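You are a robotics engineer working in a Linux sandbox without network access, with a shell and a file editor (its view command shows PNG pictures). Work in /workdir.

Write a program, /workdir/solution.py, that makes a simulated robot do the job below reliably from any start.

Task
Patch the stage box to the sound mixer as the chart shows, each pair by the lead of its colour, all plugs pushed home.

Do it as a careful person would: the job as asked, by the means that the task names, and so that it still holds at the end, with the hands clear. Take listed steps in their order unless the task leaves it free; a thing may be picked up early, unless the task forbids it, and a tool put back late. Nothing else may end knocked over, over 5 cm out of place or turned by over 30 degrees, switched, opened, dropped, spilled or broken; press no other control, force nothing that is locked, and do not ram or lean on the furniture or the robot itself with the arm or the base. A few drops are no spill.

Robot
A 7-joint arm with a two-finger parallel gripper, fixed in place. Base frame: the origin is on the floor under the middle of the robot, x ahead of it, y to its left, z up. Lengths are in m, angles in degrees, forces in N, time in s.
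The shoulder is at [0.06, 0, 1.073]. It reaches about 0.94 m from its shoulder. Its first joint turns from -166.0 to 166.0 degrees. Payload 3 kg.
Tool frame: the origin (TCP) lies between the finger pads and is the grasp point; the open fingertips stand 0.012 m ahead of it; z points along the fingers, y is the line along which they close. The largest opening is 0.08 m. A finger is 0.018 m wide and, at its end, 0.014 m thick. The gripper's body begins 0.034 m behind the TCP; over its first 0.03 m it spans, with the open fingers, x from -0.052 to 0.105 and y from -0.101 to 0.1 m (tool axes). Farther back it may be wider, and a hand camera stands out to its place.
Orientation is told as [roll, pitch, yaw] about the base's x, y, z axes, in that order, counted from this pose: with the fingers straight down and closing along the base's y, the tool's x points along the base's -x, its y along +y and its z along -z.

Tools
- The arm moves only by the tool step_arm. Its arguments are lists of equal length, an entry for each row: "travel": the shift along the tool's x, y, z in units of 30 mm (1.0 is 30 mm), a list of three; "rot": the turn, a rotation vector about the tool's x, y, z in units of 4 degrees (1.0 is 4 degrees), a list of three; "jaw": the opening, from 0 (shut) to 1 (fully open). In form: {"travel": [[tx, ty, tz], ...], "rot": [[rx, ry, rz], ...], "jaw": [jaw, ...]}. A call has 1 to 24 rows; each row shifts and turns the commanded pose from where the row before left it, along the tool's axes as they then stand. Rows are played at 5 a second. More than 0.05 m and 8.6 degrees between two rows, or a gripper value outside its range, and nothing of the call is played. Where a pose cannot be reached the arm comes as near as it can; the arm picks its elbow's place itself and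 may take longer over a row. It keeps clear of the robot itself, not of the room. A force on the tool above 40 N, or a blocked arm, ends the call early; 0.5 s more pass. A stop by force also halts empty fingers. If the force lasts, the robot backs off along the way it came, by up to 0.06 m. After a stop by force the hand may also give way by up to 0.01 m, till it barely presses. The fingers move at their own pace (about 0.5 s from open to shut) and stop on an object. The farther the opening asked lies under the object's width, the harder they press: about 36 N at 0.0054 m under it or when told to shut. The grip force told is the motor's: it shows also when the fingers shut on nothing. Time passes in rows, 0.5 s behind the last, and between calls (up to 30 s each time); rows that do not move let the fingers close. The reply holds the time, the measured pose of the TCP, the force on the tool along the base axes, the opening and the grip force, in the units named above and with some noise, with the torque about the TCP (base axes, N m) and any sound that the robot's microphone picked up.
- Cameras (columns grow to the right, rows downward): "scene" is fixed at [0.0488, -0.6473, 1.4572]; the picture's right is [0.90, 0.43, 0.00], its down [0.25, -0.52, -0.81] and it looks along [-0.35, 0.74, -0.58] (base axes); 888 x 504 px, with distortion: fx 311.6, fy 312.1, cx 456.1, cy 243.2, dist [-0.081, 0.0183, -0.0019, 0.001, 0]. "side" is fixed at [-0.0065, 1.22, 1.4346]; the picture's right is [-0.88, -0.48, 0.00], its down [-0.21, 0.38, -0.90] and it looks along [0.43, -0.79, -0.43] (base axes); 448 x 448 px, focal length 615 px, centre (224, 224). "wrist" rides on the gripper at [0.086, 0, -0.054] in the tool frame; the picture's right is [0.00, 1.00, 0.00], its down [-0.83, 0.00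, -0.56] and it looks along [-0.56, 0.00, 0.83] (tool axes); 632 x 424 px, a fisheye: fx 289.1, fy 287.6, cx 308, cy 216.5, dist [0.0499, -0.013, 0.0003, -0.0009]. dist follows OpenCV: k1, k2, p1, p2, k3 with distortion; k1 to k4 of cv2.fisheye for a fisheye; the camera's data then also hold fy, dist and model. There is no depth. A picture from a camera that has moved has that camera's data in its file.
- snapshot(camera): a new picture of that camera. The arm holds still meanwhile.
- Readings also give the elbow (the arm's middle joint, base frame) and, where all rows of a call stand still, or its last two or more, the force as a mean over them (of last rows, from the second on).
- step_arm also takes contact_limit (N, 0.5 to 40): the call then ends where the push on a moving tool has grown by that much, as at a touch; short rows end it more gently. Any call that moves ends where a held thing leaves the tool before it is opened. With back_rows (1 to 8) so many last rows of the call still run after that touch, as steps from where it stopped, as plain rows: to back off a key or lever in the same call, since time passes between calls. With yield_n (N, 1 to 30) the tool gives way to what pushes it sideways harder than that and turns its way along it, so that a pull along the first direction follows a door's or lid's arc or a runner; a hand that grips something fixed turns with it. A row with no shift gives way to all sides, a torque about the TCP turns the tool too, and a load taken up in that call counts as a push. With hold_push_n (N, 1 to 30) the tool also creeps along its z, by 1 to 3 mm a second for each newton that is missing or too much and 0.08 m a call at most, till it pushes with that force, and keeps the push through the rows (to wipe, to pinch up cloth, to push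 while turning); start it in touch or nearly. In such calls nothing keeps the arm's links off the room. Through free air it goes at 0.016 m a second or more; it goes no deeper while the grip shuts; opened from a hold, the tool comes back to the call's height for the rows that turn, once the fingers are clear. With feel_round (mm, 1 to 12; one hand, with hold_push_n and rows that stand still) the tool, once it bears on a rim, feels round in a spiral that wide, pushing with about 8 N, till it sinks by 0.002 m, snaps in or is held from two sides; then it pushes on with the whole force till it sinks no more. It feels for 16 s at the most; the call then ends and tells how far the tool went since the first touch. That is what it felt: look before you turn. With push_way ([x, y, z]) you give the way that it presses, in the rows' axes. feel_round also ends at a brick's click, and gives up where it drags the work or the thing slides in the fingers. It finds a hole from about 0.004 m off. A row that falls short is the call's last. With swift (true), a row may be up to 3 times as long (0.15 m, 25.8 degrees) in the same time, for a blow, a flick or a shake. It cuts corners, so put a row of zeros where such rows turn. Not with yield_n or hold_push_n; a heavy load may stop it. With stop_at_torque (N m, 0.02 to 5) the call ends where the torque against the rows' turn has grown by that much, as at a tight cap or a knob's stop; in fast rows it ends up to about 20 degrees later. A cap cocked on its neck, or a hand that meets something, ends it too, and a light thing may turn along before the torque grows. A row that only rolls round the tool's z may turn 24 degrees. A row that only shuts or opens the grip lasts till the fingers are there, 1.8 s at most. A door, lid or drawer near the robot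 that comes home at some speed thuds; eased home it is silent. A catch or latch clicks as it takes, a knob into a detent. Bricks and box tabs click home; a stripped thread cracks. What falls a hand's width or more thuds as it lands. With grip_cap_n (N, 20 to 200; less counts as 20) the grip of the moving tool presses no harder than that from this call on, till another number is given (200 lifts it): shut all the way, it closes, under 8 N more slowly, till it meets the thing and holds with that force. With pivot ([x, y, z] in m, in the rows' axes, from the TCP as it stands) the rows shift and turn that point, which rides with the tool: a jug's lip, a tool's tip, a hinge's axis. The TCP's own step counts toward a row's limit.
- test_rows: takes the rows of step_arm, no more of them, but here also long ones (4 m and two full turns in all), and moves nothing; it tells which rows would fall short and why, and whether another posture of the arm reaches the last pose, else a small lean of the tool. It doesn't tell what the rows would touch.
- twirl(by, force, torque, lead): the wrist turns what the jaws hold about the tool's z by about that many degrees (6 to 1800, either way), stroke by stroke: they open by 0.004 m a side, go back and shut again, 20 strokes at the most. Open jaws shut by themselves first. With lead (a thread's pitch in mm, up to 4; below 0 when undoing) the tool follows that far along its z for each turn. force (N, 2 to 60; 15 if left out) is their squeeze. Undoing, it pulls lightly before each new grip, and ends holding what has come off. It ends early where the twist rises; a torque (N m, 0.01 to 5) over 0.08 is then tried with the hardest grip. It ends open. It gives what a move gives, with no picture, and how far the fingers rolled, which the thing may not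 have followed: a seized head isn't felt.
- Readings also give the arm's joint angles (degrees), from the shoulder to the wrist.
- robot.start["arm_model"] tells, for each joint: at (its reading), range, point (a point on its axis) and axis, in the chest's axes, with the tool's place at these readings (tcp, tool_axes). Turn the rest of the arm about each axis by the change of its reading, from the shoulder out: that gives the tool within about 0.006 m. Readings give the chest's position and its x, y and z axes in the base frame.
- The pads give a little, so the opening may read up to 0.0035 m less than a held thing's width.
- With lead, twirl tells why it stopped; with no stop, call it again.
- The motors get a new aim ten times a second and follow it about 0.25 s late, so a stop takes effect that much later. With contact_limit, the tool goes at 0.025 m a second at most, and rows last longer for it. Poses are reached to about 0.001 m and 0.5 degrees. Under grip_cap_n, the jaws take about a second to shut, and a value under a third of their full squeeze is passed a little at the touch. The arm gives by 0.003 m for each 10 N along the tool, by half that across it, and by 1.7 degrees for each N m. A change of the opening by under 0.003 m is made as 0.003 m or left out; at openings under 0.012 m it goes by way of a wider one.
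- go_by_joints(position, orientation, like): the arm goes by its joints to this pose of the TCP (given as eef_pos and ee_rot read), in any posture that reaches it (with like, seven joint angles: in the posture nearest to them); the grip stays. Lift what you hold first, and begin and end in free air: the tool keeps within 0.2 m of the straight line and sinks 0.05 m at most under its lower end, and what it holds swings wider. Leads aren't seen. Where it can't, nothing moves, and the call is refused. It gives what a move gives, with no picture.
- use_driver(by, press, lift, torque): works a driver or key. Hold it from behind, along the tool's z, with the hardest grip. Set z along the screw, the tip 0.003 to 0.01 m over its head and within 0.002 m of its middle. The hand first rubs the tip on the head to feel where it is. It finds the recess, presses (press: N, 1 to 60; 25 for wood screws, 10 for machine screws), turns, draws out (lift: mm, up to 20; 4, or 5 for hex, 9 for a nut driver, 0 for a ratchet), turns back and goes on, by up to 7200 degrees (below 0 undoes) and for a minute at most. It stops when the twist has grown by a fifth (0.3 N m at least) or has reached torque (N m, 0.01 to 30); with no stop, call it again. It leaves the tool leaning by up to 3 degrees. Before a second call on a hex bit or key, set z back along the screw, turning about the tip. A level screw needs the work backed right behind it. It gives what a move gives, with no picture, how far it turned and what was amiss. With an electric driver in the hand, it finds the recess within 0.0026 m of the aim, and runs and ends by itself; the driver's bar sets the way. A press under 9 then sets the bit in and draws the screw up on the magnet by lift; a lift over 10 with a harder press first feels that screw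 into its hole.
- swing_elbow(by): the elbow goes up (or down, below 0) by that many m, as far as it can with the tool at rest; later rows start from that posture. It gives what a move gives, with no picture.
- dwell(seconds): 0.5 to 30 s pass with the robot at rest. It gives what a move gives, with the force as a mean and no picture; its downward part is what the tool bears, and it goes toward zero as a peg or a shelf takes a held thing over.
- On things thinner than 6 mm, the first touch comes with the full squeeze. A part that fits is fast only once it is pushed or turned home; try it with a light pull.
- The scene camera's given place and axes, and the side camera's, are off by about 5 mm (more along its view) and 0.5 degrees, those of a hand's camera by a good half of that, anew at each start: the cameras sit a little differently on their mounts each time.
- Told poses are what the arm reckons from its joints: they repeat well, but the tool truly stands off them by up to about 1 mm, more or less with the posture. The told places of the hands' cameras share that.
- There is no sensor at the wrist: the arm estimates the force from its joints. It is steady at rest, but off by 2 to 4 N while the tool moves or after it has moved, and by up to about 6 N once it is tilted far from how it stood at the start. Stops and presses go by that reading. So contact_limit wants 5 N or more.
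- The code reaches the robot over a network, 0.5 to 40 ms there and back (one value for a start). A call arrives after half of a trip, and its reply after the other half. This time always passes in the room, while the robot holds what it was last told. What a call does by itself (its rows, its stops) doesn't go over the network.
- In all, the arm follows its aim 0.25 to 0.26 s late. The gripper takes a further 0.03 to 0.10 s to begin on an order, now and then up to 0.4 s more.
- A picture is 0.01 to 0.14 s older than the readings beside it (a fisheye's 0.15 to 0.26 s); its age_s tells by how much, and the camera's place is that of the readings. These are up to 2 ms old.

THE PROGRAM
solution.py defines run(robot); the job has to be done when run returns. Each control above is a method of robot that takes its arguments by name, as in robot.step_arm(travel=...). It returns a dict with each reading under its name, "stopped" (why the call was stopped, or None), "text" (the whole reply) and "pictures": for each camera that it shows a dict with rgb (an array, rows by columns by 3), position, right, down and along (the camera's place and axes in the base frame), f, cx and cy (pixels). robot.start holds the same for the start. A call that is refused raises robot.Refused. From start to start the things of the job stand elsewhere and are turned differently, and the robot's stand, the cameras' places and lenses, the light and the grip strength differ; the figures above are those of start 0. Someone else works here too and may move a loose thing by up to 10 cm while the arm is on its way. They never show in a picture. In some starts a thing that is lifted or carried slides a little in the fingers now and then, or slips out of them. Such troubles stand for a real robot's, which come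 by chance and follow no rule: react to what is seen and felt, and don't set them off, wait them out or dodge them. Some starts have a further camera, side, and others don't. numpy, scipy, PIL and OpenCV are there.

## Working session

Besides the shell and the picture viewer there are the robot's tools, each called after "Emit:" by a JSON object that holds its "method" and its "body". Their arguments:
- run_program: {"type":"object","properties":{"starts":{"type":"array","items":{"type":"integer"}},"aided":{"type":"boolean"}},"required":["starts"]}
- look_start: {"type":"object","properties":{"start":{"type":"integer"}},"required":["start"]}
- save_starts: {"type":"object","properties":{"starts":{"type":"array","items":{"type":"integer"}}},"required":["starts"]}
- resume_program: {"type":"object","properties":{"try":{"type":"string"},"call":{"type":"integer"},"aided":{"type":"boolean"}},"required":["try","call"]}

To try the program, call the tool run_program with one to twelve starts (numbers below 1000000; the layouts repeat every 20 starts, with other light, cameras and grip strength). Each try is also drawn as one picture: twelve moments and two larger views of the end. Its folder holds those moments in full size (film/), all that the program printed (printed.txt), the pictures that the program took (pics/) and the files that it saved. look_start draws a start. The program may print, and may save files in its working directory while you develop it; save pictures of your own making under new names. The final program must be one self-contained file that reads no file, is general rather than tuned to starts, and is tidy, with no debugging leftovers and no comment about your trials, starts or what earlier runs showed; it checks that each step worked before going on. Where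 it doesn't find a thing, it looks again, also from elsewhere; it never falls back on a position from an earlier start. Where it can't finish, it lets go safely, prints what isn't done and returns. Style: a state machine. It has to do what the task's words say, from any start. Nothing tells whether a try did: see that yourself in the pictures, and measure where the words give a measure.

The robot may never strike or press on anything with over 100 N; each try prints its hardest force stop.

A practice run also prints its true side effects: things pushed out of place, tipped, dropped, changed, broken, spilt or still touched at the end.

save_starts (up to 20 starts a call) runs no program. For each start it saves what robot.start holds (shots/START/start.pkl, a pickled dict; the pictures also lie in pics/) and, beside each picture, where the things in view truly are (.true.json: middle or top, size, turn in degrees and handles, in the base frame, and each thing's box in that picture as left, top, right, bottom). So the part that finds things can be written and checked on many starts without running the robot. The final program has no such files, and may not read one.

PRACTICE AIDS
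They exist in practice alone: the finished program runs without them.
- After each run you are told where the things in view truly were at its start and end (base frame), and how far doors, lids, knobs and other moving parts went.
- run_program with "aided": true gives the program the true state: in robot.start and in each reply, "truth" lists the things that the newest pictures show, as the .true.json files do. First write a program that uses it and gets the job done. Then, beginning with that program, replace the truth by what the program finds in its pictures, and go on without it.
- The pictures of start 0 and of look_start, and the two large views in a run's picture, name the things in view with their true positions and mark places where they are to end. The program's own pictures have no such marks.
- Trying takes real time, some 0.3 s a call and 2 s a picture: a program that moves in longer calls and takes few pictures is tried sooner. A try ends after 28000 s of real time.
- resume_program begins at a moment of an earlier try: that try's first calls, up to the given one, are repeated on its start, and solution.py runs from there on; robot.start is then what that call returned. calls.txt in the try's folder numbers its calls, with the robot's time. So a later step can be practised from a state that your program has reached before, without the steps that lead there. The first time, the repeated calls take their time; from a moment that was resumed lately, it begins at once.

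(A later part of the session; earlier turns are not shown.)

View /workdir/view/a.png

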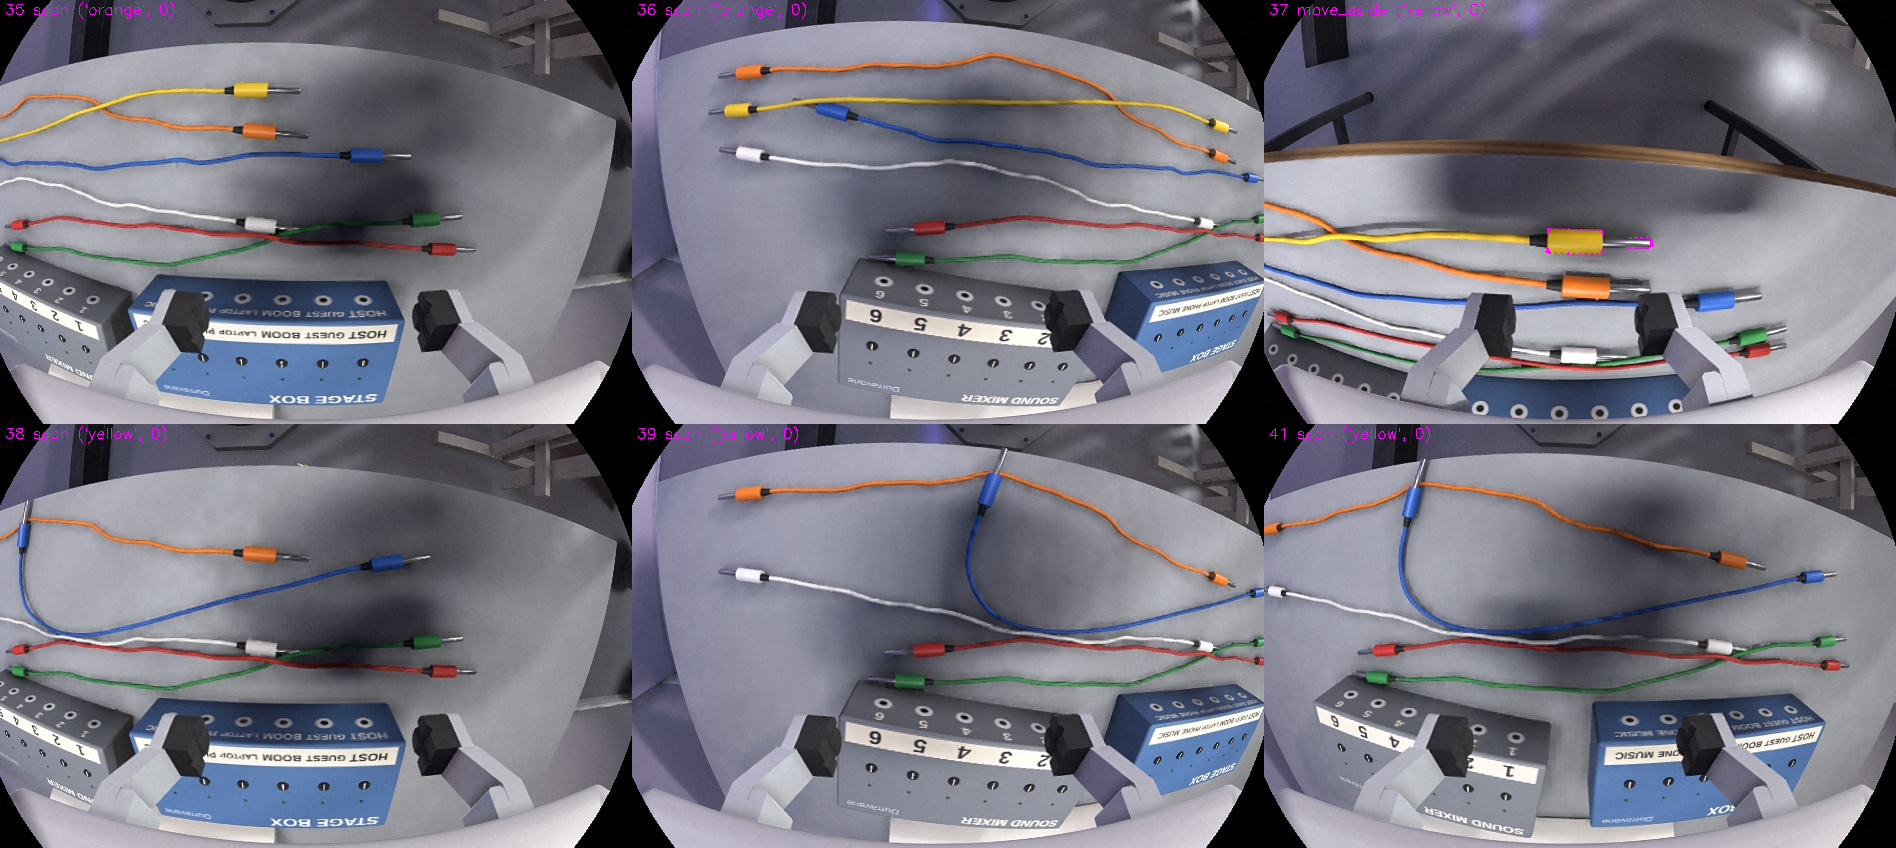

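View /workdir/runs/035_start215/film/04_308s.png

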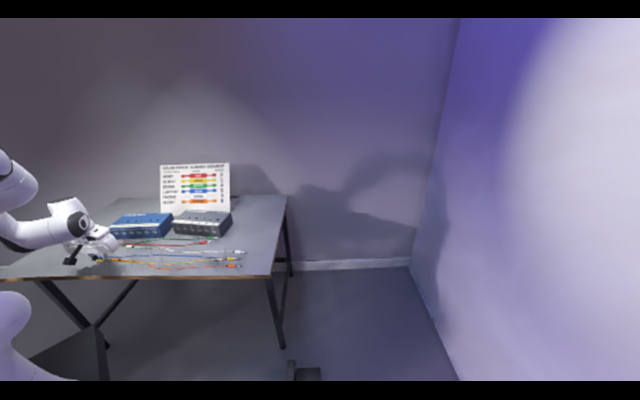

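```bash
cd /workdir; cat src/a_head.py src/d_plugs.py
```

```text
"""Patch the stage box to the sound mixer as the chart shows.

The hand camera finds the two rows of sockets and reads the chart against the
labels on the boxes.  Then one plug after the other is picked up, measured in
the fingers and pushed home.  A plug that the hand cannot take from the side is
first pinched by the ends of its barrel and laid down where there is room.

Lengths are in metres and angles in degrees.
"""
import itertools
from collections import Counter
from copy import copy
from dataclasses import dataclass, replace
from enum import Enum, auto
from functools import cached_property, lru_cache

import cv2
import numpy as np
from scipy.optimize import least_squares, linear_sum_assignment
from scipy.spatial.transform import Rotation

UP = np.array([0.0, 0.0, 1.0])

# A plug, measured along its axis from the middle of its barrel.
BARREL_HALF, BARREL_RADIUS = 0.0152, 0.007
PIN_END, PIN_RADIUS = 0.045, 0.0032
BOOT_END, BOOT_MIDDLE = -0.025, -0.0205
SEEN_BARREL = (-0.0148, 0.0151, 0.00675)    # its back, front and radius, as their edges show in a picture
SEEN_PIN = (0.044, 0.003)                   # the same for its tip and radius
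CORD_RADIUS, CORD_LENGTH = 0.0025, 0.51
CORD_BEND, EASY_SPAN = 0.11, 0.45           # a seated plug's cord bends so far back, and then spans this
HUES = {"red": (335, 372), "orange": (12, 41), "yellow": (41, 75), "green": (95, 170), "blue": (182, 232)}
COLOURS = (*HUES, "white")

# A box and its row of sockets.
SOCKETS, SOCKET_PITCH, SOCKET_HEIGHT = 6, 0.04, 0.04
RING_RADIUS, HOLE_RADIUS, LABEL_RISE = 0.0086, 0.004, 0.022
HOME_DEPTH, HOME_TOLERANCE = 0.0305, 0.0015  # of a pin's tip behind the ring
BOX_LENGTH, BOX_DEPTH, BOX_HEIGHT = 0.26, 0.12, 0.076
BOX_FRICTION, FRICTION_RADIUS = 28.0, 0.07    # N, and the lever at which it resists a turn
FARTHEST_SHOVE = 0.03
USUAL_TABLE_HEIGHT = 0.75

# The arm and the hand.
WRIST_TO_TCP, WRIST_OFFSET, LONGEST_STRETCH = 0.207, 0.088, 0.708
YAW_RANGE = (-108, 198)
FINGERTIP, FINGER_HALF_WIDTH, FULL_OPENING = 0.012, 0.009, 0.08

# How the hand works.
DEEP_GRIP = 0.0048                          # the fingertips' depth under a plug's axis
PINCH_RISE, PINCH_OPENING = 0.004, 0.044    # their height over it, and their gap, for a pinch
SAG = 0.0006                                # by how much a pin that has entered its hole is raised
SPARE = 0.002                               # room for the error of a plug's place in a scan
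HOVER, CARRY_HEIGHT, TRAVEL_HEIGHT = 0.045, 0.1, 0.135
TUG_LENGTH = 0.07                           # by which a plug is drawn out of a tight spot by its cord
SNAG_FORCE = 7.5                            # N; far less than it takes to drag a box by a cord
OVERVIEW = (0.1, 0.2, 0, -15)               # the hand for a view from above: out, height, turn and lean


# --------------------------------------------------------------------------
# Geometry
# --------------------------------------------------------------------------

def unit(v):
    v = np.asarray(v, float)
    return v / (np.linalg.norm(v, axis=-1, keepdims=True) + 1e-12)


def heading(yaw):
    """The level unit vector at this yaw."""
    return np.array([np.cos(np.radians(yaw)), np.sin(np.radians(yaw)), 0.0])


def yaw_of(v):
    return float(np.degrees(np.arctan2(v[1], v[0])))


def wrap(angle):
    return (angle + 180.0) % 360.0 - 180.0


def flat_distance(a, b):
    return float(np.linalg.norm((np.asarray(a) - b)[:2]))


def tool_axes(yaw, lean=0.0, roll=0.0):
    """Tool axes with the camera facing `yaw` and the fingers leaning that way by `lean`."""
    turn = Rotation.from_euler("xyz", [roll, -lean, yaw], degrees=True)
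    return turn.as_matrix() @ np.diag([-1.0, 1.0, -1.0])


@dataclass
class Pose:
    """A place of the TCP, with the hand's angles as in `tool_axes`."""
    position: np.ndarray
    yaw: float
    lean: float = 0.0
    roll: float = 0.0

    @classmethod
    def of(cls, reading):
        roll, pitch, yaw = reading["ee_rot"]
        return cls(np.array(reading["eef_pos"], float), yaw, -pitch, roll)

    @cached_property
    def axes(self):
        return tool_axes(self.yaw, self.lean, self.roll)

    def shifted(self, offset):
        return replace(self, position=self.position + offset)

    def at_height(self, z):
        return self.shifted((z - self.position[2]) * UP)

    def spun(self, angle):
        """The pose turned about the line of the fingers."""
        axes = self.axes @ Rotation.from_euler("z", angle, degrees=True).as_matrix()
        roll, pitch, yaw = Rotation.from_matrix(axes @ tool_axes(0)).as_euler("xyz", degrees=True)
        return Pose(self.position, yaw, -pitch, roll)


def hand_parts(opening):
    """The hand as blocks, each with its limits along the tool's x, y and z."""
    half = opening / 2
    parts = [((-0.052, -0.02), (-0.017, 0.017), (-0.09, -0.044)),
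             ((0.06, 0.1), (-0.014, 0.014), (-0.075, -0.048))]
    for side in (-1, 1):
        parts.append(((-0.0095, 0.0095), (side * half, side * (half + 0.0135)), (-0.011, FINGERTIP)))
        parts.append(((-0.011, 0.011), (side * (half + 0.005), side * (half + 0.022)), (-0.034, -0.009)))
        for y in np.arange(0, 0.1, 0.025):
            parts.append(((-0.019, 0.019), (side * y, side * (y + 0.026)), (-0.07, -0.034)))
    return parts


def grid(*axes):
    """All combinations of the given values, one in each row."""
    return np.stack(np.meshgrid(*axes, indexing="ij"), -1).reshape(-1, len(axes))


# --------------------------------------------------------------------------
# Pictures
# --------------------------------------------------------------------------

class View:
    """A fisheye picture of the hand camera, with the camera's place."""

    def __init__(self, picture, reading, mount_error=np.zeros(6)):
        self.rgb = brightened(picture["rgb"])
        self.tool, self.opening = Pose.of(reading), reading["opening"]
        self.focal = np.array([picture["f"], picture["fy"]], float)
        self.middle = np.array([picture["cx"], picture["cy"]], float)
        self.dist = np.asarray(picture["dist"], float)
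        self.told_position = np.asarray(picture["position"], float)
        told_axes = np.column_stack([picture["right"], picture["down"], picture["along"]])
        self.told_axes = Rotation.from_matrix(told_axes).as_matrix()
        self.correct(mount_error)

    def correct(self, mount_error):
        """Allow for the camera's shift and turn on its mount, given in its own axes."""
        self.position = self.told_position + self.told_axes @ mount_error[:3]
        self.axes = self.told_axes @ Rotation.from_rotvec(mount_error[3:]).as_matrix()

    def _stretch(self, angle):
        square, k = angle * angle, self.dist
        return 1 + square * (k[0] + square * (k[1] + square * (k[2] + square * k[3])))

    def project(self, points):
        local = (np.asarray(points, float) - self.position) @ self.axes
        radius = np.hypot(local[..., 0], local[..., 1]) + 1e-12
        angle = np.arctan2(radius, local[..., 2])
        scale = angle * self._stretch(angle) / radius
        return self.middle + self.focal * local[..., :2] * scale[..., None]

    def rays(self, pixels):
        plane = (np.asarray(pixels, float) - self.middle) / self.focal
        radius = np.linalg.norm(plane, axis=-1, keepdims=True) + 1e-12
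        angle = radius
        for _ in range(8):
            angle = radius / self._stretch(angle)
        return np.concatenate([plane / radius * np.sin(angle), np.cos(angle)], -1) @ self.axes.T

    def hit(self, pixels, point, normal):
        """Where the rays of these pixels meet a plane."""
        rays = self.rays(pixels)
        length = ((point - self.position) @ normal) / (rays @ normal)
        return self.position + rays * length[..., None]

    def shows(self, pixels):
        """Which pixels lie within the picture and the lens's circle."""
        height, width = self.rgb.shape[:2]
        inside = ((pixels > 2) & (pixels < [width - 3, height - 3])).all(-1)
        return inside & (np.linalg.norm(pixels - self.middle, axis=-1) < 0.475 * width)

    def cover(self, solids):
        """A mask of the pixels that convex solids cover, each given by points on it."""
        mask = np.zeros(self.rgb.shape[:2], np.float32)
        for points in solids:
            outline = cv2.convexHull(np.round(self.project(points) * 16).astype(np.int32))
            cv2.fillConvexPoly(mask, outline, 1.0, shift=4)
        return mask

    @cached_property
    def hand(self):
        """A mask of the pixels that the hand itself covers."""
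        return self.cover(self.tool.position + grid(*part) @ self.tool.axes.T
                          for part in hand_parts(self.opening) if part[0][1] < 0.05)

    @cached_property
    def fingers(self):
        """Like `hand`, but a little smaller, so that the flanks of a held plug lie outside it."""
        return cv2.erode(self.hand, np.ones((1, 11)))

    @cached_property
    def tones(self):
        return blur(self.rgb.astype(np.float32), 0.6)

    @cached_property
    def light(self):
        """The brightness round each pixel, against which its edges are weighed."""
        return blur(grey(self.rgb), 4.0) + 25

    @cached_property
    def shares(self):
        return colour_shares(blur(self.rgb, 0.6), white_of(self.rgb))


def sample(image, pixels):
    """An image's values at any array of pixel places."""
    count = pixels[..., 0].size
    flat = np.zeros((-(-count // 1024) * 1024, 2), np.float32)
    flat[:count] = pixels.reshape(-1, 2)
    values = cv2.remap(image, flat.reshape(-1, 1024, 2), None, cv2.INTER_LINEAR,
                       borderMode=cv2.BORDER_REPLICATE)
    return values.reshape(len(flat), -1)[:count].reshape(pixels.shape[:-1] + image.shape[2:])


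class Sheet:
    """A rectangle in the room, cut into square cells, onto which views are redrawn."""

    def __init__(self, centre, right, down, width, height, cell):
        self.right, self.down, self.cell = right, down, cell
        columns, rows = int(round(width / cell)) + 1, int(round(height / cell)) + 1
        self.corner = centre - (right * (columns - 1) + down * (rows - 1)) * cell / 2
        self.points = self.point(*np.meshgrid(np.arange(columns), np.arange(rows)))

    def point(self, column, row):
        return self.corner + self.cell * (np.multiply.outer(column, self.right)
                                          + np.multiply.outer(row, self.down))

    def cells(self, points):
        offset = (np.asarray(points) - self.corner) / self.cell
        return np.stack([offset @ self.right, offset @ self.down], -1)

    def draw(self, view, image=None):
        """The view (or an image made of it) on this sheet, and which cells it covers."""
        pixels = view.project(self.points)
        image = view.rgb if image is None else image
        return sample(image.astype(np.float32), pixels), view.shows(pixels)


def grey(rgb):
    return rgb.astype(np.float32).mean(-1)


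def blur(image, sigma):
    return cv2.GaussianBlur(image, (0, 0), sigma)


def disc(radius):
    size = 2 * int(round(radius)) + 1
    return cv2.getStructuringElement(cv2.MORPH_ELLIPSE, (size, size))


def peaks(score, floor, spacing):
    """Local maxima above a floor as (column, row, value), the best first."""
    top = (score >= cv2.dilate(score, disc(spacing))) & (score > floor)
    rows, columns = np.nonzero(top)
    return sorted(zip(columns, rows, score[rows, columns]), key=lambda peak: -peak[2])


def summit(score):
    """The highest point of a score map, to a fraction of a cell, and its value."""
    row, column = np.unravel_index(np.argmax(score), score.shape)
    place = np.array([column, row], float)
    if 0 < row < score.shape[0] - 1 and 0 < column < score.shape[1] - 1:
        for k, (a, b, c) in enumerate((score[row, column - 1:column + 2], score[row - 1:row + 2, column])):
            place[k] += 0.5 * (a - c) / min(a - 2 * b + c, -1e-9)
    return place, float(score[row, column])


def colour_shares(rgb, white, palest=0.22):
    """For each hue of the leads, how surely (0 to 1) each pixel has it."""
    balanced = np.clip(rgb.astype(np.float32) / 255 * (white.max() / white), 0, 1).astype(np.float32)
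    hue, saturation, value = np.moveaxis(cv2.cvtColor(balanced, cv2.COLOR_RGB2HSV), -1, 0)
    vivid = np.clip((saturation - palest) / 0.2, 0, 1) * np.clip((saturation * value - 0.04) / 0.04, 0, 1)
    shares = {}
    for colour, (low, high) in HUES.items():
        inside = (high - low) / 2 - np.abs(wrap(hue - (low + high) / 2))
        shares[colour] = (vivid * np.clip(0.5 + inside / 6, 0, 1)).astype(np.float32)
    return shares


def white_of(rgb):
    """The colour that grey things have in this picture."""
    pixels = rgb[::4, ::4].reshape(-1, 3).astype(np.float32)
    high, low = pixels.max(1), pixels.min(1)
    pale = pixels[(high < 250) & (low > 0.7 * high) & (high > np.percentile(high, 35))]
    return np.median(pale, 0) if len(pale) > 100 else np.full(3, 255, np.float32)


def brightened(rgb):
    """The picture, made lighter if it is dim, but not so far that its colours wash out."""
    gain = np.clip(min(170 / white_of(rgb).max(), 250 / (np.percentile(rgb.max(-1), 99) + 1)), 1, 4)
    return np.clip(np.round(rgb * np.float32(gain)), 0, 255).astype(np.uint8)


# --------------------------------------------------------------------------
# The plugs
# --------------------------------------------------------------------------

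@dataclass(eq=False)
class Plug:
    """A plug, placed by the middle of its barrel and the way its pin points."""
    colour: str
    centre: np.ndarray
    axis: np.ndarray
    score: float = 0.0

    @property
    def yaw(self):
        return yaw_of(self.axis)

    @property
    def slope(self):
        return float(np.degrees(np.arcsin(self.axis[2])))

    def point(self, along):
        return self.centre + np.multiply.outer(along, self.axis)

    def spine(self):
        """Points along the plug and its radius at each."""
        along = np.linspace(BOOT_END, PIN_END, 15)
        return self.point(along), np.where(np.abs(along) <= BARREL_HALF, BARREL_RADIUS, PIN_RADIUS)

    def solid(self, start, end, radius):
        """Points round both ends of a stretch of the plug."""
        side = unit(np.cross(self.axis, UP))
        angles = np.linspace(0, 2 * np.pi, 12, endpoint=False)
        rim = radius * (np.outer(np.cos(angles), side) + np.outer(np.sin(angles), np.cross(side, self.axis)))
        return np.concatenate([self.point(start) + rim, self.point(end) + rim])


class TableMap:
    """A view redrawn as seen from above, with what each cell seems to show."""

    def __init__(self, view, sheet, hidden):
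        self.sheet, self.view = sheet, view
        rgb, covered = sheet.draw(view)
        self.seen = covered & (sheet.draw(view, hidden)[0] < 0.5)
        self.shares = {colour: sheet.draw(view, share)[0] * self.seen for colour, share in view.shares.items()}
        self.coloured = np.max(list(self.shares.values()), 0)
        light = rgb.max(-1)
        coarse = cv2.resize(np.clip(light, 0, 255).astype(np.uint8), None, fx=0.5, fy=0.5, interpolation=cv2.INTER_AREA)
        table = cv2.resize(cv2.medianBlur(coarse, 21), light.shape[::-1]).astype(np.float32)
        self.ratio = (light + 4) / (table + 4)
        plain = (1 - self.coloured) * self.seen
        self.shares["white"] = plain * np.clip((self.ratio - 0.82) / 0.36, 0, 1)
        self.black = self.seen * np.clip((0.8 - self.ratio) / 0.35, 0, 1)
        self.metal = cv2.dilate(plain * np.clip((np.abs(self.ratio - 1) - 0.06) / 0.25, 0, 1), disc(1))
        self.clutter = np.maximum(self.coloured, np.clip((np.abs(self.ratio - 1) - 0.08) / 0.08, 0, 1) * self.seen)

    def likeness(self, colour, centres, yaws):
        """How much plugs with these places and yaws (arrays of equal shape) look like being there."""
        forward = np.stack([np.cos(np.radians(yaws)), np.sin(np.radians(yaws)), 0 * yaws], -1)
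        ahead = np.stack([forward @ self.sheet.right, forward @ self.sheet.down], -1) * 0.001 / self.sheet.cell
        aside = ahead[..., ::-1] * [-1, 1]
        cells = self.sheet.cells(centres)

        def values(image, along, across):
            spots = grid(along, across)
            return sample(image, cells[..., None, :] + spots[:, :1] * ahead[..., None, :]
                          + spots[:, 1:] * aside[..., None, :])

        share = self.shares[colour]
        barrel = np.linspace(-12, 12, 7)
        boot = values(self.black, [-19, -21, -23], [-1, 1]).mean(-1)
        pin = values(self.metal, np.linspace(20, 43, 7), [0]).mean(-1)
        cord = values(share, [-29, -32, -35], [-1.5, 0, 1.5]).max(-1)
        if colour != "white":
            body = values(share, barrel * 1.08, [-4.5, 0, 4.5]).mean(-1)
            around = values(share, [-10, 0, 10], [-10.5, 10.5]).mean(-1) + values(share, [-20, 20], [-6, 6]).mean(-1)
            stray = values(share, [22, 26], [0]).mean(-1)
            return (body - 0.25 * around) * (0.35 + 0.3 * boot + 0.15 * pin + 0.2 * cord - 0.2 * stray)
        left, inner_left, middle, inner_right, right = (values(self.ratio, barrel, [t]) for t in (-10, -5, 0, 5, 10))
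        flanks = np.minimum(*(np.clip(0.3 + (inner - outer) / 0.1, 0, 1).mean(-1)
                              for inner, outer in ((inner_left, left), (inner_right, right))))
        ridge = (middle - np.maximum(inner_left, inner_right)).mean(-1) / np.maximum(middle.mean(-1) - 0.9, 0.2)
        blemish = values(np.maximum(self.black, self.coloured), barrel * 1.08, [-3, 0, 3]).mean(-1)
        spread = np.minimum(*(values(self.black, [-21], [t])[..., 0] for t in (-9, 9)))
        endless = values(share, [22, 28, 34, 40, 52, 58], [0]).mean(-1)
        return (np.sqrt(flanks * boot) * (0.4 + 0.4 * pin + 0.2 * cord) - blemish - 0.5 * spread
                - np.clip(ridge - 0.2, 0, 1) - 0.8 * np.clip(endless - 0.6, 0, 1))

    def find_plugs(self, colour):
        """The plugs of a colour that lie on the table, the surest first."""
        if colour == "white":
            boots = peaks(blur(self.black, 2.0) - blur(self.black, 7.0), 0.15, 5)[:60]
            spots = np.array([self.sheet.point(column, row) for column, row, _ in boots]).reshape(-1, 1, 3)
            yaws = np.tile(np.arange(0.0, 360, 5), (len(spots), 1))
            centres = spots - BOOT_MIDDLE * np.array([heading(yaw) for yaw in np.arange(0.0, 360, 5)])
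        else:
            barrels = peaks(blur(self.shares[colour], 5.0), 0.45, 8)[:20]
            spots = np.array([self.sheet.point(column, row) for column, row, _ in barrels]).reshape(-1, 1, 3)
            yaws = np.tile(np.arange(0.0, 360, 10), (len(spots), 1))
            centres = np.repeat(spots, yaws.shape[1], 1)
        if len(spots) == 0:
            return []
        scores = self.likeness(colour, centres, yaws)
        plugs = []
        for k in np.argsort(-scores.max(1))[:6]:
            half_turns = np.abs(wrap(yaws[k] - yaws[k, scores[k].argmax()])) > 90
            for best in (scores[k].argmax(), (scores[k] - 9 * ~half_turns).argmax()):
                plugs.append(self.settle(colour, centres[k, best], yaws[k, best]))
        return distinct(plugs)

    def settle(self, colour, centre, yaw):
        """The best fitting plug near a guess."""
        steps = grid(*[(-2, -1, 0, 1, 2)] * 3)
        for size in (2.0, 1.0, 0.5):
            centres = centre + 0.001 * size * steps * [1, 1, 0]
            yaws = yaw + 2 * size * steps[:, 2]
            scores = self.likeness(colour, centres, yaws) - 1e-4 * np.abs(steps).sum(1)
            centre, yaw = centres[scores.argmax()], yaws[scores.argmax()]
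        return Plug(colour, centre, heading(yaw), float(scores.max()))


def distinct(plugs, spacing=0.012):
    """The plugs in order of their scores, without those that repeat a better one."""
    kept = []
    for plug in sorted(plugs, key=lambda plug: -plug.score):
        if all(flat_distance(plug.centre, other.centre) > spacing
               and flat_distance(plug.point(BOOT_MIDDLE), other.point(BOOT_MIDDLE)) > 0.008 for other in kept):
            kept.append(plug)
    return kept


def outline_of(plug, eye, pin=True):
    """Points on the plug's outline as seen from `eye`, the outline's direction and a weight for each."""
    sight = eye - plug.centre
    towards = sight - (sight @ plug.axis) * plug.axis
    distance, towards = np.linalg.norm(towards), unit(towards)
    side = np.cross(plug.axis, towards)
    from_behind = -(sight @ plug.axis) > 0.3 * distance

    def flanks(alongs, radius, weight):
        angle = np.degrees(np.arccos(min(radius / distance, 0.9)))
        return [(along, radius, sign * angle, 0, weight) for along in alongs for sign in (-1, 1)]

    def arc(along, radius, angles, weight):
        return [(along, radius, sign * angle, 1, weight) for angle in angles for sign in (-1, 1)]

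    (back, front, barrel), (tip, shank) = SEEN_BARREL, SEEN_PIN
    parts = flanks(np.linspace(-0.0135, 0.0135, 9), barrel, 1.0)
    parts += arc(front, barrel, (10, 30, 45, 60) if from_behind else (40, 50, 60, 70), 1.0)
    parts += arc(back, barrel, (110, 120, 130, 140) if from_behind else (40, 50, 60, 70), 1.0)
    if pin:
        parts += flanks(np.linspace(0.032, 0.042, 4), shank, 0.3) + arc(tip, 0.93 * shank, (10, 35), 0.7)
    along, radius, angle, round_about, weights = np.array(parts).T[:, :, None]
    cos, sin = np.cos(np.radians(angle)), np.sin(np.radians(angle))
    points = plug.centre + along * plug.axis + radius * (cos * towards + sin * side)
    return points, np.where(round_about, cos * side - sin * towards, plug.axis), weights[:, 0]


def edges_along(plug, view, offsets, pin):
    """The outline's pixels and normals, the strength of edges at offsets across it, and the points' weights."""
    points, tangents, weights = outline_of(plug, view.position, pin)
    pixels = view.project(points)
    normals = unit(view.project(points + 1e-4 * tangents) - pixels)[:, ::-1] * [-1, 1]
    profile = sample(view.tones, pixels[:, None] + offsets[:, None] * normals[:, None])
    light = sample(view.light, pixels)[:, None]
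    strength = np.linalg.norm(np.gradient(profile, offsets, axis=1), axis=-1) / light
    return pixels, normals, strength, weights * (view.shows(pixels) & (sample(view.fingers, pixels) < 0.5))


def fit_plug(guess, view, slack, pin=True):
    """Move a plug till its outline lies on the edges in a view.

    `slack` is how far the guess may be off: along the plug, sideways, up, in yaw and in slope.
    The result's score is the share of the outline that has an edge under it.
    """
    side = unit(np.cross(UP, guess.axis))
    up = np.cross(guess.axis, side)
    offsets = np.arange(-8, 8.01, 0.25)

    def moved(x):
        shift, turn = (x * slack)[:3], np.radians((x * slack)[3:])
        return Plug(guess.colour, guess.centre + shift @ [guess.axis, side, up], unit(guess.axis + turn @ [side, up]))

    def support(x):
        _, _, strength, weights = edges_along(moved(x), view, np.linspace(-1, 1, 5), pin)
        return weights @ np.tanh(strength.max(1) / 0.12) / max(weights.sum(), 1.0)

    def refine(x):
        for reach in (3.0, 2.5, 2.0, 1.5, 1.2, 1.0, 1.0):
            pixels, normals, strength, weights = edges_along(moved(x), view, offsets, pin)
            nearness = np.exp(-0.5 * (offsets / reach) ** 2)
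            pull = strength ** 3 * nearness + 1e-12
            miss = pull @ offsets / pull.sum(1)
            slopes = np.stack([((view.project(outline_of(moved(x + step), view.position, pin)[0]) - pixels)
                                * normals).sum(1) / 0.01 for step in 0.01 * np.eye(5)], 1)
            trust = weights * np.tanh((strength * nearness).max(1) / 0.12) / (0.3 + (miss / reach) ** 2)
            x = x + np.linalg.solve(np.eye(5) + slopes.T @ (slopes * trust[:, None]), slopes.T @ (miss * trust) - x)
        return x

    fits = [refine(np.array([along, 0, 0, 0, 0.0])) for along in (0, -1, 1, -2, 2)]
    best = max(fits, key=lambda x: support(x) - 0.002 * x @ x)
    plug = moved(best)
    plug.score = float(support(best))
    return plug
```

```bash
cd /workdir; cat src/b_boxes.py src/c_chart.py
```

```text
# --------------------------------------------------------------------------
# The boxes
# --------------------------------------------------------------------------

@dataclass
class Box:
    """A box, placed by the middle of its row of sockets and the way that plugs go in."""
    middle: np.ndarray
    yaw: float

    @property
    def inward(self):
        return heading(self.yaw)

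    @property
    def right(self):
        return heading(self.yaw - 90)

    def socket(self, index):
        return self.middle + np.multiply.outer((np.asarray(index) - (SOCKETS - 1) / 2) * SOCKET_PITCH, self.right)

    def local(self, points):
        """Points as (to the right, in front of the face, above the table)."""
        offset = np.asarray(points) - self.middle
        return np.stack([offset @ self.right, -offset @ self.inward, offset[..., 2] + SOCKET_HEIGHT], -1)

    def distance(self, points):
        """How far points are from the box."""
        middle = np.array([0, -BOX_DEPTH / 2, 0])
        half = np.array([BOX_LENGTH / 2, BOX_DEPTH / 2, BOX_HEIGHT])
        return np.linalg.norm(np.maximum(np.abs(self.local(points) - middle) - half, 0), axis=-1)


def between(boxes):
    """The line through both rows of sockets, as one box."""
    across = boxes[1].middle - boxes[0].middle
    yaw = yaw_of(across) + 90 * np.sign(across @ boxes[0].right)
    return Box((boxes[0].middle + boxes[1].middle) / 2, wrap(yaw))


def glimpse_stage_box(view, shoulder):
    """A rough place for the stage box: the largest blue patch of a box's size within reach."""
    blue = colour_shares(blur(view.rgb, 1.0), white_of(view.rgb), 0.1)["blue"]
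    centre = np.array([shoulder[0], shoulder[1], USUAL_TABLE_HEIGHT + BOX_HEIGHT / 2])
    sheet = Sheet(centre, heading(-90), heading(180), 2.1, 2.1, 0.005)
    share, covered = sheet.draw(view, blue)
    mask = ((share > 0.5) & covered & (np.linalg.norm(sheet.points - centre, axis=-1) < 1.0)).astype(np.uint8)
    mask = cv2.morphologyEx(cv2.morphologyEx(mask, cv2.MORPH_OPEN, disc(2)), cv2.MORPH_CLOSE, disc(5))
    outlines = cv2.findContours(mask, cv2.RETR_EXTERNAL, cv2.CHAIN_APPROX_SIMPLE)[0]
    for outline in sorted(outlines, key=cv2.contourArea, reverse=True):
        corners = sheet.point(*cv2.boxPoints(cv2.minAreaRect(outline)).T)
        short, long = sorted((corners[1] - corners[0], corners[2] - corners[1]), key=np.linalg.norm)
        if 0.17 < np.linalg.norm(long) < 0.42 and 0.07 < np.linalg.norm(short) < 0.26:
            inward = unit(np.cross(UP, long))
            inward *= np.sign(inward @ (corners.mean(0) - centre))
            return Box(corners.mean(0) - inward * np.linalg.norm(short) * 0.4, yaw_of(inward))
    return None


def ring_pattern(cell, scale=1.0):
    """A socket as it looks from the front: a dark hole in a light ring on a darker face."""
    half = int(round(1.3 * RING_RADIUS * scale / cell))
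    radius = np.hypot(*np.mgrid[-half:half + 1, -half:half + 1]) * cell / scale
    ring = np.clip((RING_RADIUS - radius) / cell + 0.5, 0, 1) * np.clip((radius - HOLE_RADIUS) / cell + 0.5, 0, 1)
    return blur(ring.astype(np.float32), 0.0005 / cell)


def match_row(view, near):
    """The row of sockets in a view, given a box that stands roughly where it is."""
    sheet = Sheet(near.middle, near.right, -UP, 0.7, 0.3, 0.001)
    image, covered = sheet.draw(view, grey(view.rgb))
    score = np.zeros(image.shape, np.float32)
    for scale in (0.7, 0.83, 1.0, 1.2, 1.45):
        pattern = ring_pattern(sheet.cell, scale)
        half = len(pattern) // 2
        inner = score[half:-half, half:-half]
        np.maximum(inner, cv2.matchTemplate(image, pattern, cv2.TM_CCOEFF_NORMED), out=inner)
    found = peaks(score * covered, 0.68, 8)[:24]
    pixels = np.array([view.project(sheet.point(column, row)) for column, row, _ in found])
    rows = []
    for first, last in itertools.permutations(pixels, 2):
        rays = view.rays([first, last])
        if rays[:, 2].max() > -0.1:
            continue
        ends = rays / -rays[:, 2:]
        ends = view.position + ends * (SOCKETS - 1) * SOCKET_PITCH / np.linalg.norm(ends[1] - ends[0])
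        box = Box(ends.mean(0), yaw_of(ends[1] - ends[0]) + 90)
        expected = view.project(box.socket(np.arange(SOCKETS)))
        miss = np.linalg.norm(expected[:, None] - pixels, axis=-1).min(1)
        if miss.max() < 2.0 and abs(wrap(box.yaw - near.yaw)) < 45 and np.linalg.norm(box.middle - near.middle) < 0.16:
            rows.append((miss.max(), box))
    return min(rows, key=lambda row: row[0])[1] if rows else None


def find_row(view, near):
    """As `match_row`, but bearing a wrong guess at the box's yaw and distance."""
    rows = (match_row(view, Box(near.middle + shift * near.inward, near.yaw + turn))
            for turn in (0, -14, 14, -28, 28) for shift in (0, -0.05, 0.05))
    return next((row for row in rows if row is not None), None)


def locate_ring(view, box, centre, search=0.005, hidden=None):
    """The pixel of a socket's middle, if its ring shows near `centre`.

    `hidden` tells which pixels of the view something else covers.
    """
    cell = 0.0004
    pattern = ring_pattern(cell)
    size = (len(pattern) - 1) * cell + 2 * search
    sheet = Sheet(centre, box.right, -UP, size, size, cell)
    image, covered = sheet.draw(view, grey(view.rgb))
    if hidden is not None:
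        covered &= sheet.draw(view, hidden)[0] < 0.5
    weight = covered.astype(np.float32)
    ones = np.ones_like(pattern)

    def total(picture, kernel):
        return cv2.matchTemplate(picture * weight, kernel, cv2.TM_CCORR).astype(float)

    image = (image - image.mean()) / 255
    count = total(weight, ones) + 1e-6
    sum_image, sum_pattern = total(image, ones), total(weight, pattern)
    spread = (total(image ** 2, ones) - sum_image ** 2 / count) * (total(weight, pattern ** 2) - sum_pattern ** 2 / count)
    score = (total(image, pattern) - sum_image * sum_pattern / count) / np.sqrt(np.maximum(spread, 1e-3))
    place, value = summit(score * (count > 0.35 * pattern.size))
    if value < 0.75 or place.min() < 1 or place.max() > len(score) - 2:
        return None
    return view.project(sheet.point(*(place + len(pattern) // 2)))


def faces_camera(view, box, centre):
    """Whether a socket is seen from near enough and squarely enough to be measured."""
    sight = centre - view.position
    return np.linalg.norm(sight) < 0.36 and unit(sight) @ box.inward > 0.5


def calibrate(views, boxes, mount_error, search):
    """Fit the boxes' places and the camera's error on its mount to the rings in all views.

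    Returns the boxes, the mount error and the typical miss in pixels.
    """
    sightings = []
    for view in views:
        view.correct(mount_error)
        for b, box in enumerate(boxes):
            for index in range(SOCKETS):
                if faces_camera(view, box, box.socket(index)):
                    pixel = locate_ring(view, box, box.socket(index), search)
                    if pixel is not None:
                        sightings.append((view, b, index, pixel))

    def unpack(x):
        return [Box(np.array([*x[7 + 3 * b:9 + 3 * b], x[6]]), x[9 + 3 * b]) for b in range(len(boxes))]

    def misses(x):
        fitted = unpack(x)
        for view in views:
            view.correct(x[:6])
        miss = [view.project(fitted[b].socket(index)) - pixel for view, b, index, pixel in sightings]
        return np.concatenate([*miss, x[:3] / 0.003, x[3:6] / np.radians(0.3)])

    start = np.concatenate([mount_error, [boxes[0].middle[2]], *([*box.middle[:2], box.yaw] for box in boxes)])
    fit = least_squares(misses, start, loss="soft_l1", f_scale=0.5, x_scale="jac")
    miss = misses(fit.x)[:-6]
    enough = all(sum(s[1] == b for s in sightings) >= 2 * SOCKETS for b in range(len(boxes)))
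    return unpack(fit.x), fit.x[:6], float(np.median(np.abs(miss))) if enough else np.inf


def top_marks(view, box, margin=0.0):
    """The outline, the print and the knobs of a box's top as seen from straight above, and which cells show."""
    centre = box.middle + BOX_DEPTH / 2 * box.inward + (BOX_HEIGHT - SOCKET_HEIGHT) * UP
    sheet = Sheet(centre, box.right, -box.inward, BOX_LENGTH + 2 * margin, BOX_DEPTH - 0.01 + 2 * margin, 0.001)
    image, covered = sheet.draw(view, np.log(grey(view.rgb) + 25))
    seen = cv2.erode((covered & (sheet.draw(view, view.hand)[0] < 0.5)).astype(np.float32), disc(5))
    return np.tanh((blur(image, 1.0) - blur(image, 4.0)) / 0.15) * seen, seen


def known_marks(views, box):
    """The marks on a box's top, pieced together from several views."""
    marks, seen = np.sum([top_marks(view, box) for view in views], 0)
    return marks / np.maximum(seen, 1), np.minimum(seen, 1)


def match_marks(marks, known):
    """How alike two sets of marks are at each shift, by the cells that show in both.

    The knobs would match a socket farther along as well, so what differs from socket to socket counts again.
    """
    def total(image, kernel):
        return np.maximum(cv2.matchTemplate(image, kernel, cv2.TM_CCORR), 1e-3)

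    def likeness(image, seen, pattern, shown):
        score = total(image, pattern) / np.sqrt(total(image ** 2, shown) * total(seen, pattern ** 2))
        return score * (total(seen, shown) > 0.35 * shown.sum())

    def differences(image, seen):
        pitch = round(SOCKET_PITCH / 0.001)
        both = seen[:, pitch:] * seen[:, :-pitch]
        return (image[:, pitch:] - image[:, :-pitch]) * both, both

    return 0.7 * likeness(*marks, *known) + 0.3 * likeness(*differences(*marks), *differences(*known))


def track_box(view, box, marks):
    """Where a box stands now, by the marks on its top, or None if they don't show."""
    def search(box, margin, turns):
        results = []
        for turn in turns:
            turned = Box(box.middle, box.yaw + turn)
            place, value = summit(match_marks(top_marks(view, turned, margin), marks))
            shift = place * 0.001 - margin
            results.append((value, Box(box.middle + shift @ [turned.right, -turned.inward], turned.yaw)))
        return max(results, key=lambda result: result[0])[1]

    for margin, most in ((0.015, 3), (0.12, 36)):
        found = search(box, margin, np.arange(-most, most + 1, 1.5))
        found = search(found, 0.005, np.arange(-1, 1.1, 0.125))
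        if match_marks(top_marks(view, found), marks).item() > 0.68:
            return found
    return None


# --------------------------------------------------------------------------
# The chart
# --------------------------------------------------------------------------

def word_shape(ink, margin=0, stretch=1.0, slant=0.0):
    """A word's ink, centred and brought to a standard size, with a margin to slide it in."""
    weight = (np.clip(ink - 0.3 * np.percentile(ink, 98), 0, None) + 1e-9).ravel()
    cells = grid(np.arange(ink.shape[0]), np.arange(ink.shape[1]))[:, ::-1]
    centre = np.average(cells, 0, weight)
    spread = np.sqrt(np.average((cells - centre) ** 2, 0, weight))
    x, y = np.meshgrid(np.arange(-40 - 4 * margin, 41 + 4 * margin), np.arange(-12 - margin, 13 + margin))
    x, y = x * stretch * spread[0] / 18, y * spread[1] / 5.5
    return blur(sample(np.pad(ink, 1), centre + 1 + np.stack([x + slant * y, y], -1)), 1.0)


def match_word(ink, labels):
    """How well a word matches each of a box's labels."""
    shapes = [word_shape(ink, 2, stretch, slant) for stretch, slant in grid(np.linspace(0.9, 1.1, 7), [-0.15, 0, 0.15])]
    return [np.mean([max(cv2.matchTemplate(shape, look, cv2.TM_CCOEFF_NORMED).max() for shape in shapes)
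                     for look in label] or 0.0) for label in labels]


def read_labels(views, box):
    """For each socket the shape of its label, in the two views that show it best."""
    labels = []
    for index in range(SOCKETS):
        centre = box.socket(index) + LABEL_RISE * UP
        sheet = Sheet(centre, box.right, -UP, 0.97 * SOCKET_PITCH, 0.017, 0.0004)
        shapes = []
        for view in sorted(views, key=lambda view: -unit(centre - view.position) @ box.inward
                           / np.linalg.norm(centre - view.position)):
            image, covered = sheet.draw(view, grey(view.rgb))
            if covered.all() and not sheet.draw(view, view.hand)[0].any():
                shapes.append(word_shape(np.clip(image - np.percentile(image, 30), 0, None)))
        labels.append(shapes[:2])
    return labels


def find_chart_rows(view, boxes):
    """The pixels of both ends of each coloured lead drawn on the chart, from the top down."""
    front = between(boxes)
    centre = front.middle + front.inward * (BOX_DEPTH + 0.08) + 0.1 * UP
    sheet = Sheet(centre, front.right, -UP, 0.7, 0.4, 0.001)
    sights = sheet.points - view.position
    clear = np.ones(sights.shape[:2], bool)
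    for box in boxes:
        top = view.position + sights * ((box.middle[2] - SOCKET_HEIGHT + BOX_HEIGHT - view.position[2])
                                        / np.minimum(sights[..., 2:], -1e-6))
        clear &= (box.local(top)[..., 1] < -BOX_DEPTH - 0.004) | (np.abs(box.local(top)[..., 0]) > BOX_LENGTH)
    rows = []
    for colour, share in colour_shares(blur(view.rgb, 0.6), white_of(view.rgb), 0.12).items():
        image, covered = sheet.draw(view, share)
        mask = cv2.morphologyEx(((image > 0.5) & covered & clear).astype(np.uint8), cv2.MORPH_OPEN, np.ones((3, 3)))
        mask = cv2.morphologyEx(mask, cv2.MORPH_CLOSE, np.ones((1, 41)))
        outlines = cv2.findContours(mask, cv2.RETR_EXTERNAL, cv2.CHAIN_APPROX_NONE)[0]
        if not outlines:
            return None
        filled = cv2.drawContours(np.zeros_like(mask), [max(outlines, key=cv2.contourArea)], 0, 1, -1)
        cells = np.argwhere(filled)[:, ::-1].astype(float)
        along = np.linalg.svd(cells - cells.mean(0), full_matrices=False)[2][0]
        along *= np.sign(along[0])
        reach = (cells - cells.mean(0)) @ along
        ends = cells.mean(0) + np.outer([reach.min(), reach.max()], along)
        rows.append((colour, ends))
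    rows.sort(key=lambda row: row[1][:, 1].mean())
    return sheet, rows


def read_chart(view, boxes, labels):
    """For each colour its socket on either box, or None where the chart can't be read for sure."""
    found = find_chart_rows(view, boxes)
    if found is None:
        return None
    sheet, rows = found
    ends = np.concatenate([row[1] for row in rows])
    readings = []
    for white_row in range(len(COLOURS)):
        lines = [line for line in range(len(COLOURS)) if line != white_row]
        ideal = np.array([(side, line) for line in lines for side in (-1.0, 1.0)])
        mapping = cv2.findHomography(ideal, ends)[0]
        if mapping is None or np.abs(cv2.perspectiveTransform(ideal[None], mapping)[0] - ends)[:, 1].max() > 3:
            continue
        colours = [row[0] for row in rows]
        colours.insert(white_row, "white")
        sockets, doubt = [], 0.0
        for columns, names in zip((np.linspace(-2.15, -1.08, 130), np.linspace(1.1, 1.7, 72)), labels):
            likeness = []
            for line in range(len(COLOURS)):
                places = np.stack(np.meshgrid(columns, line + np.linspace(-0.42, 0.42, 40)), -1)
                cells = cv2.perspectiveTransform(places, mapping)
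                image = sample(grey(view.rgb), view.project(sheet.point(cells[..., 0], cells[..., 1])))
                ink = cv2.morphologyEx(image, cv2.MORPH_BLACKHAT, np.ones((25, 13)))
                likeness.append(match_word(ink, names))
            likeness = np.array(likeness)
            order = linear_sum_assignment(-likeness)[1]
            matched = likeness[:, order]
            own = np.diag(matched)
            margin = (own[:, None] + own - matched - matched.T + np.eye(len(own))).min()
            doubt = max(doubt, 0.6 - own.min(), 0.06 - margin)
            sockets.append(order)
        if doubt <= 0:
            readings.append({colour: (int(a), int(b)) for colour, a, b in zip(colours, *sockets)})
    return readings[0] if len(readings) == 1 else None
```

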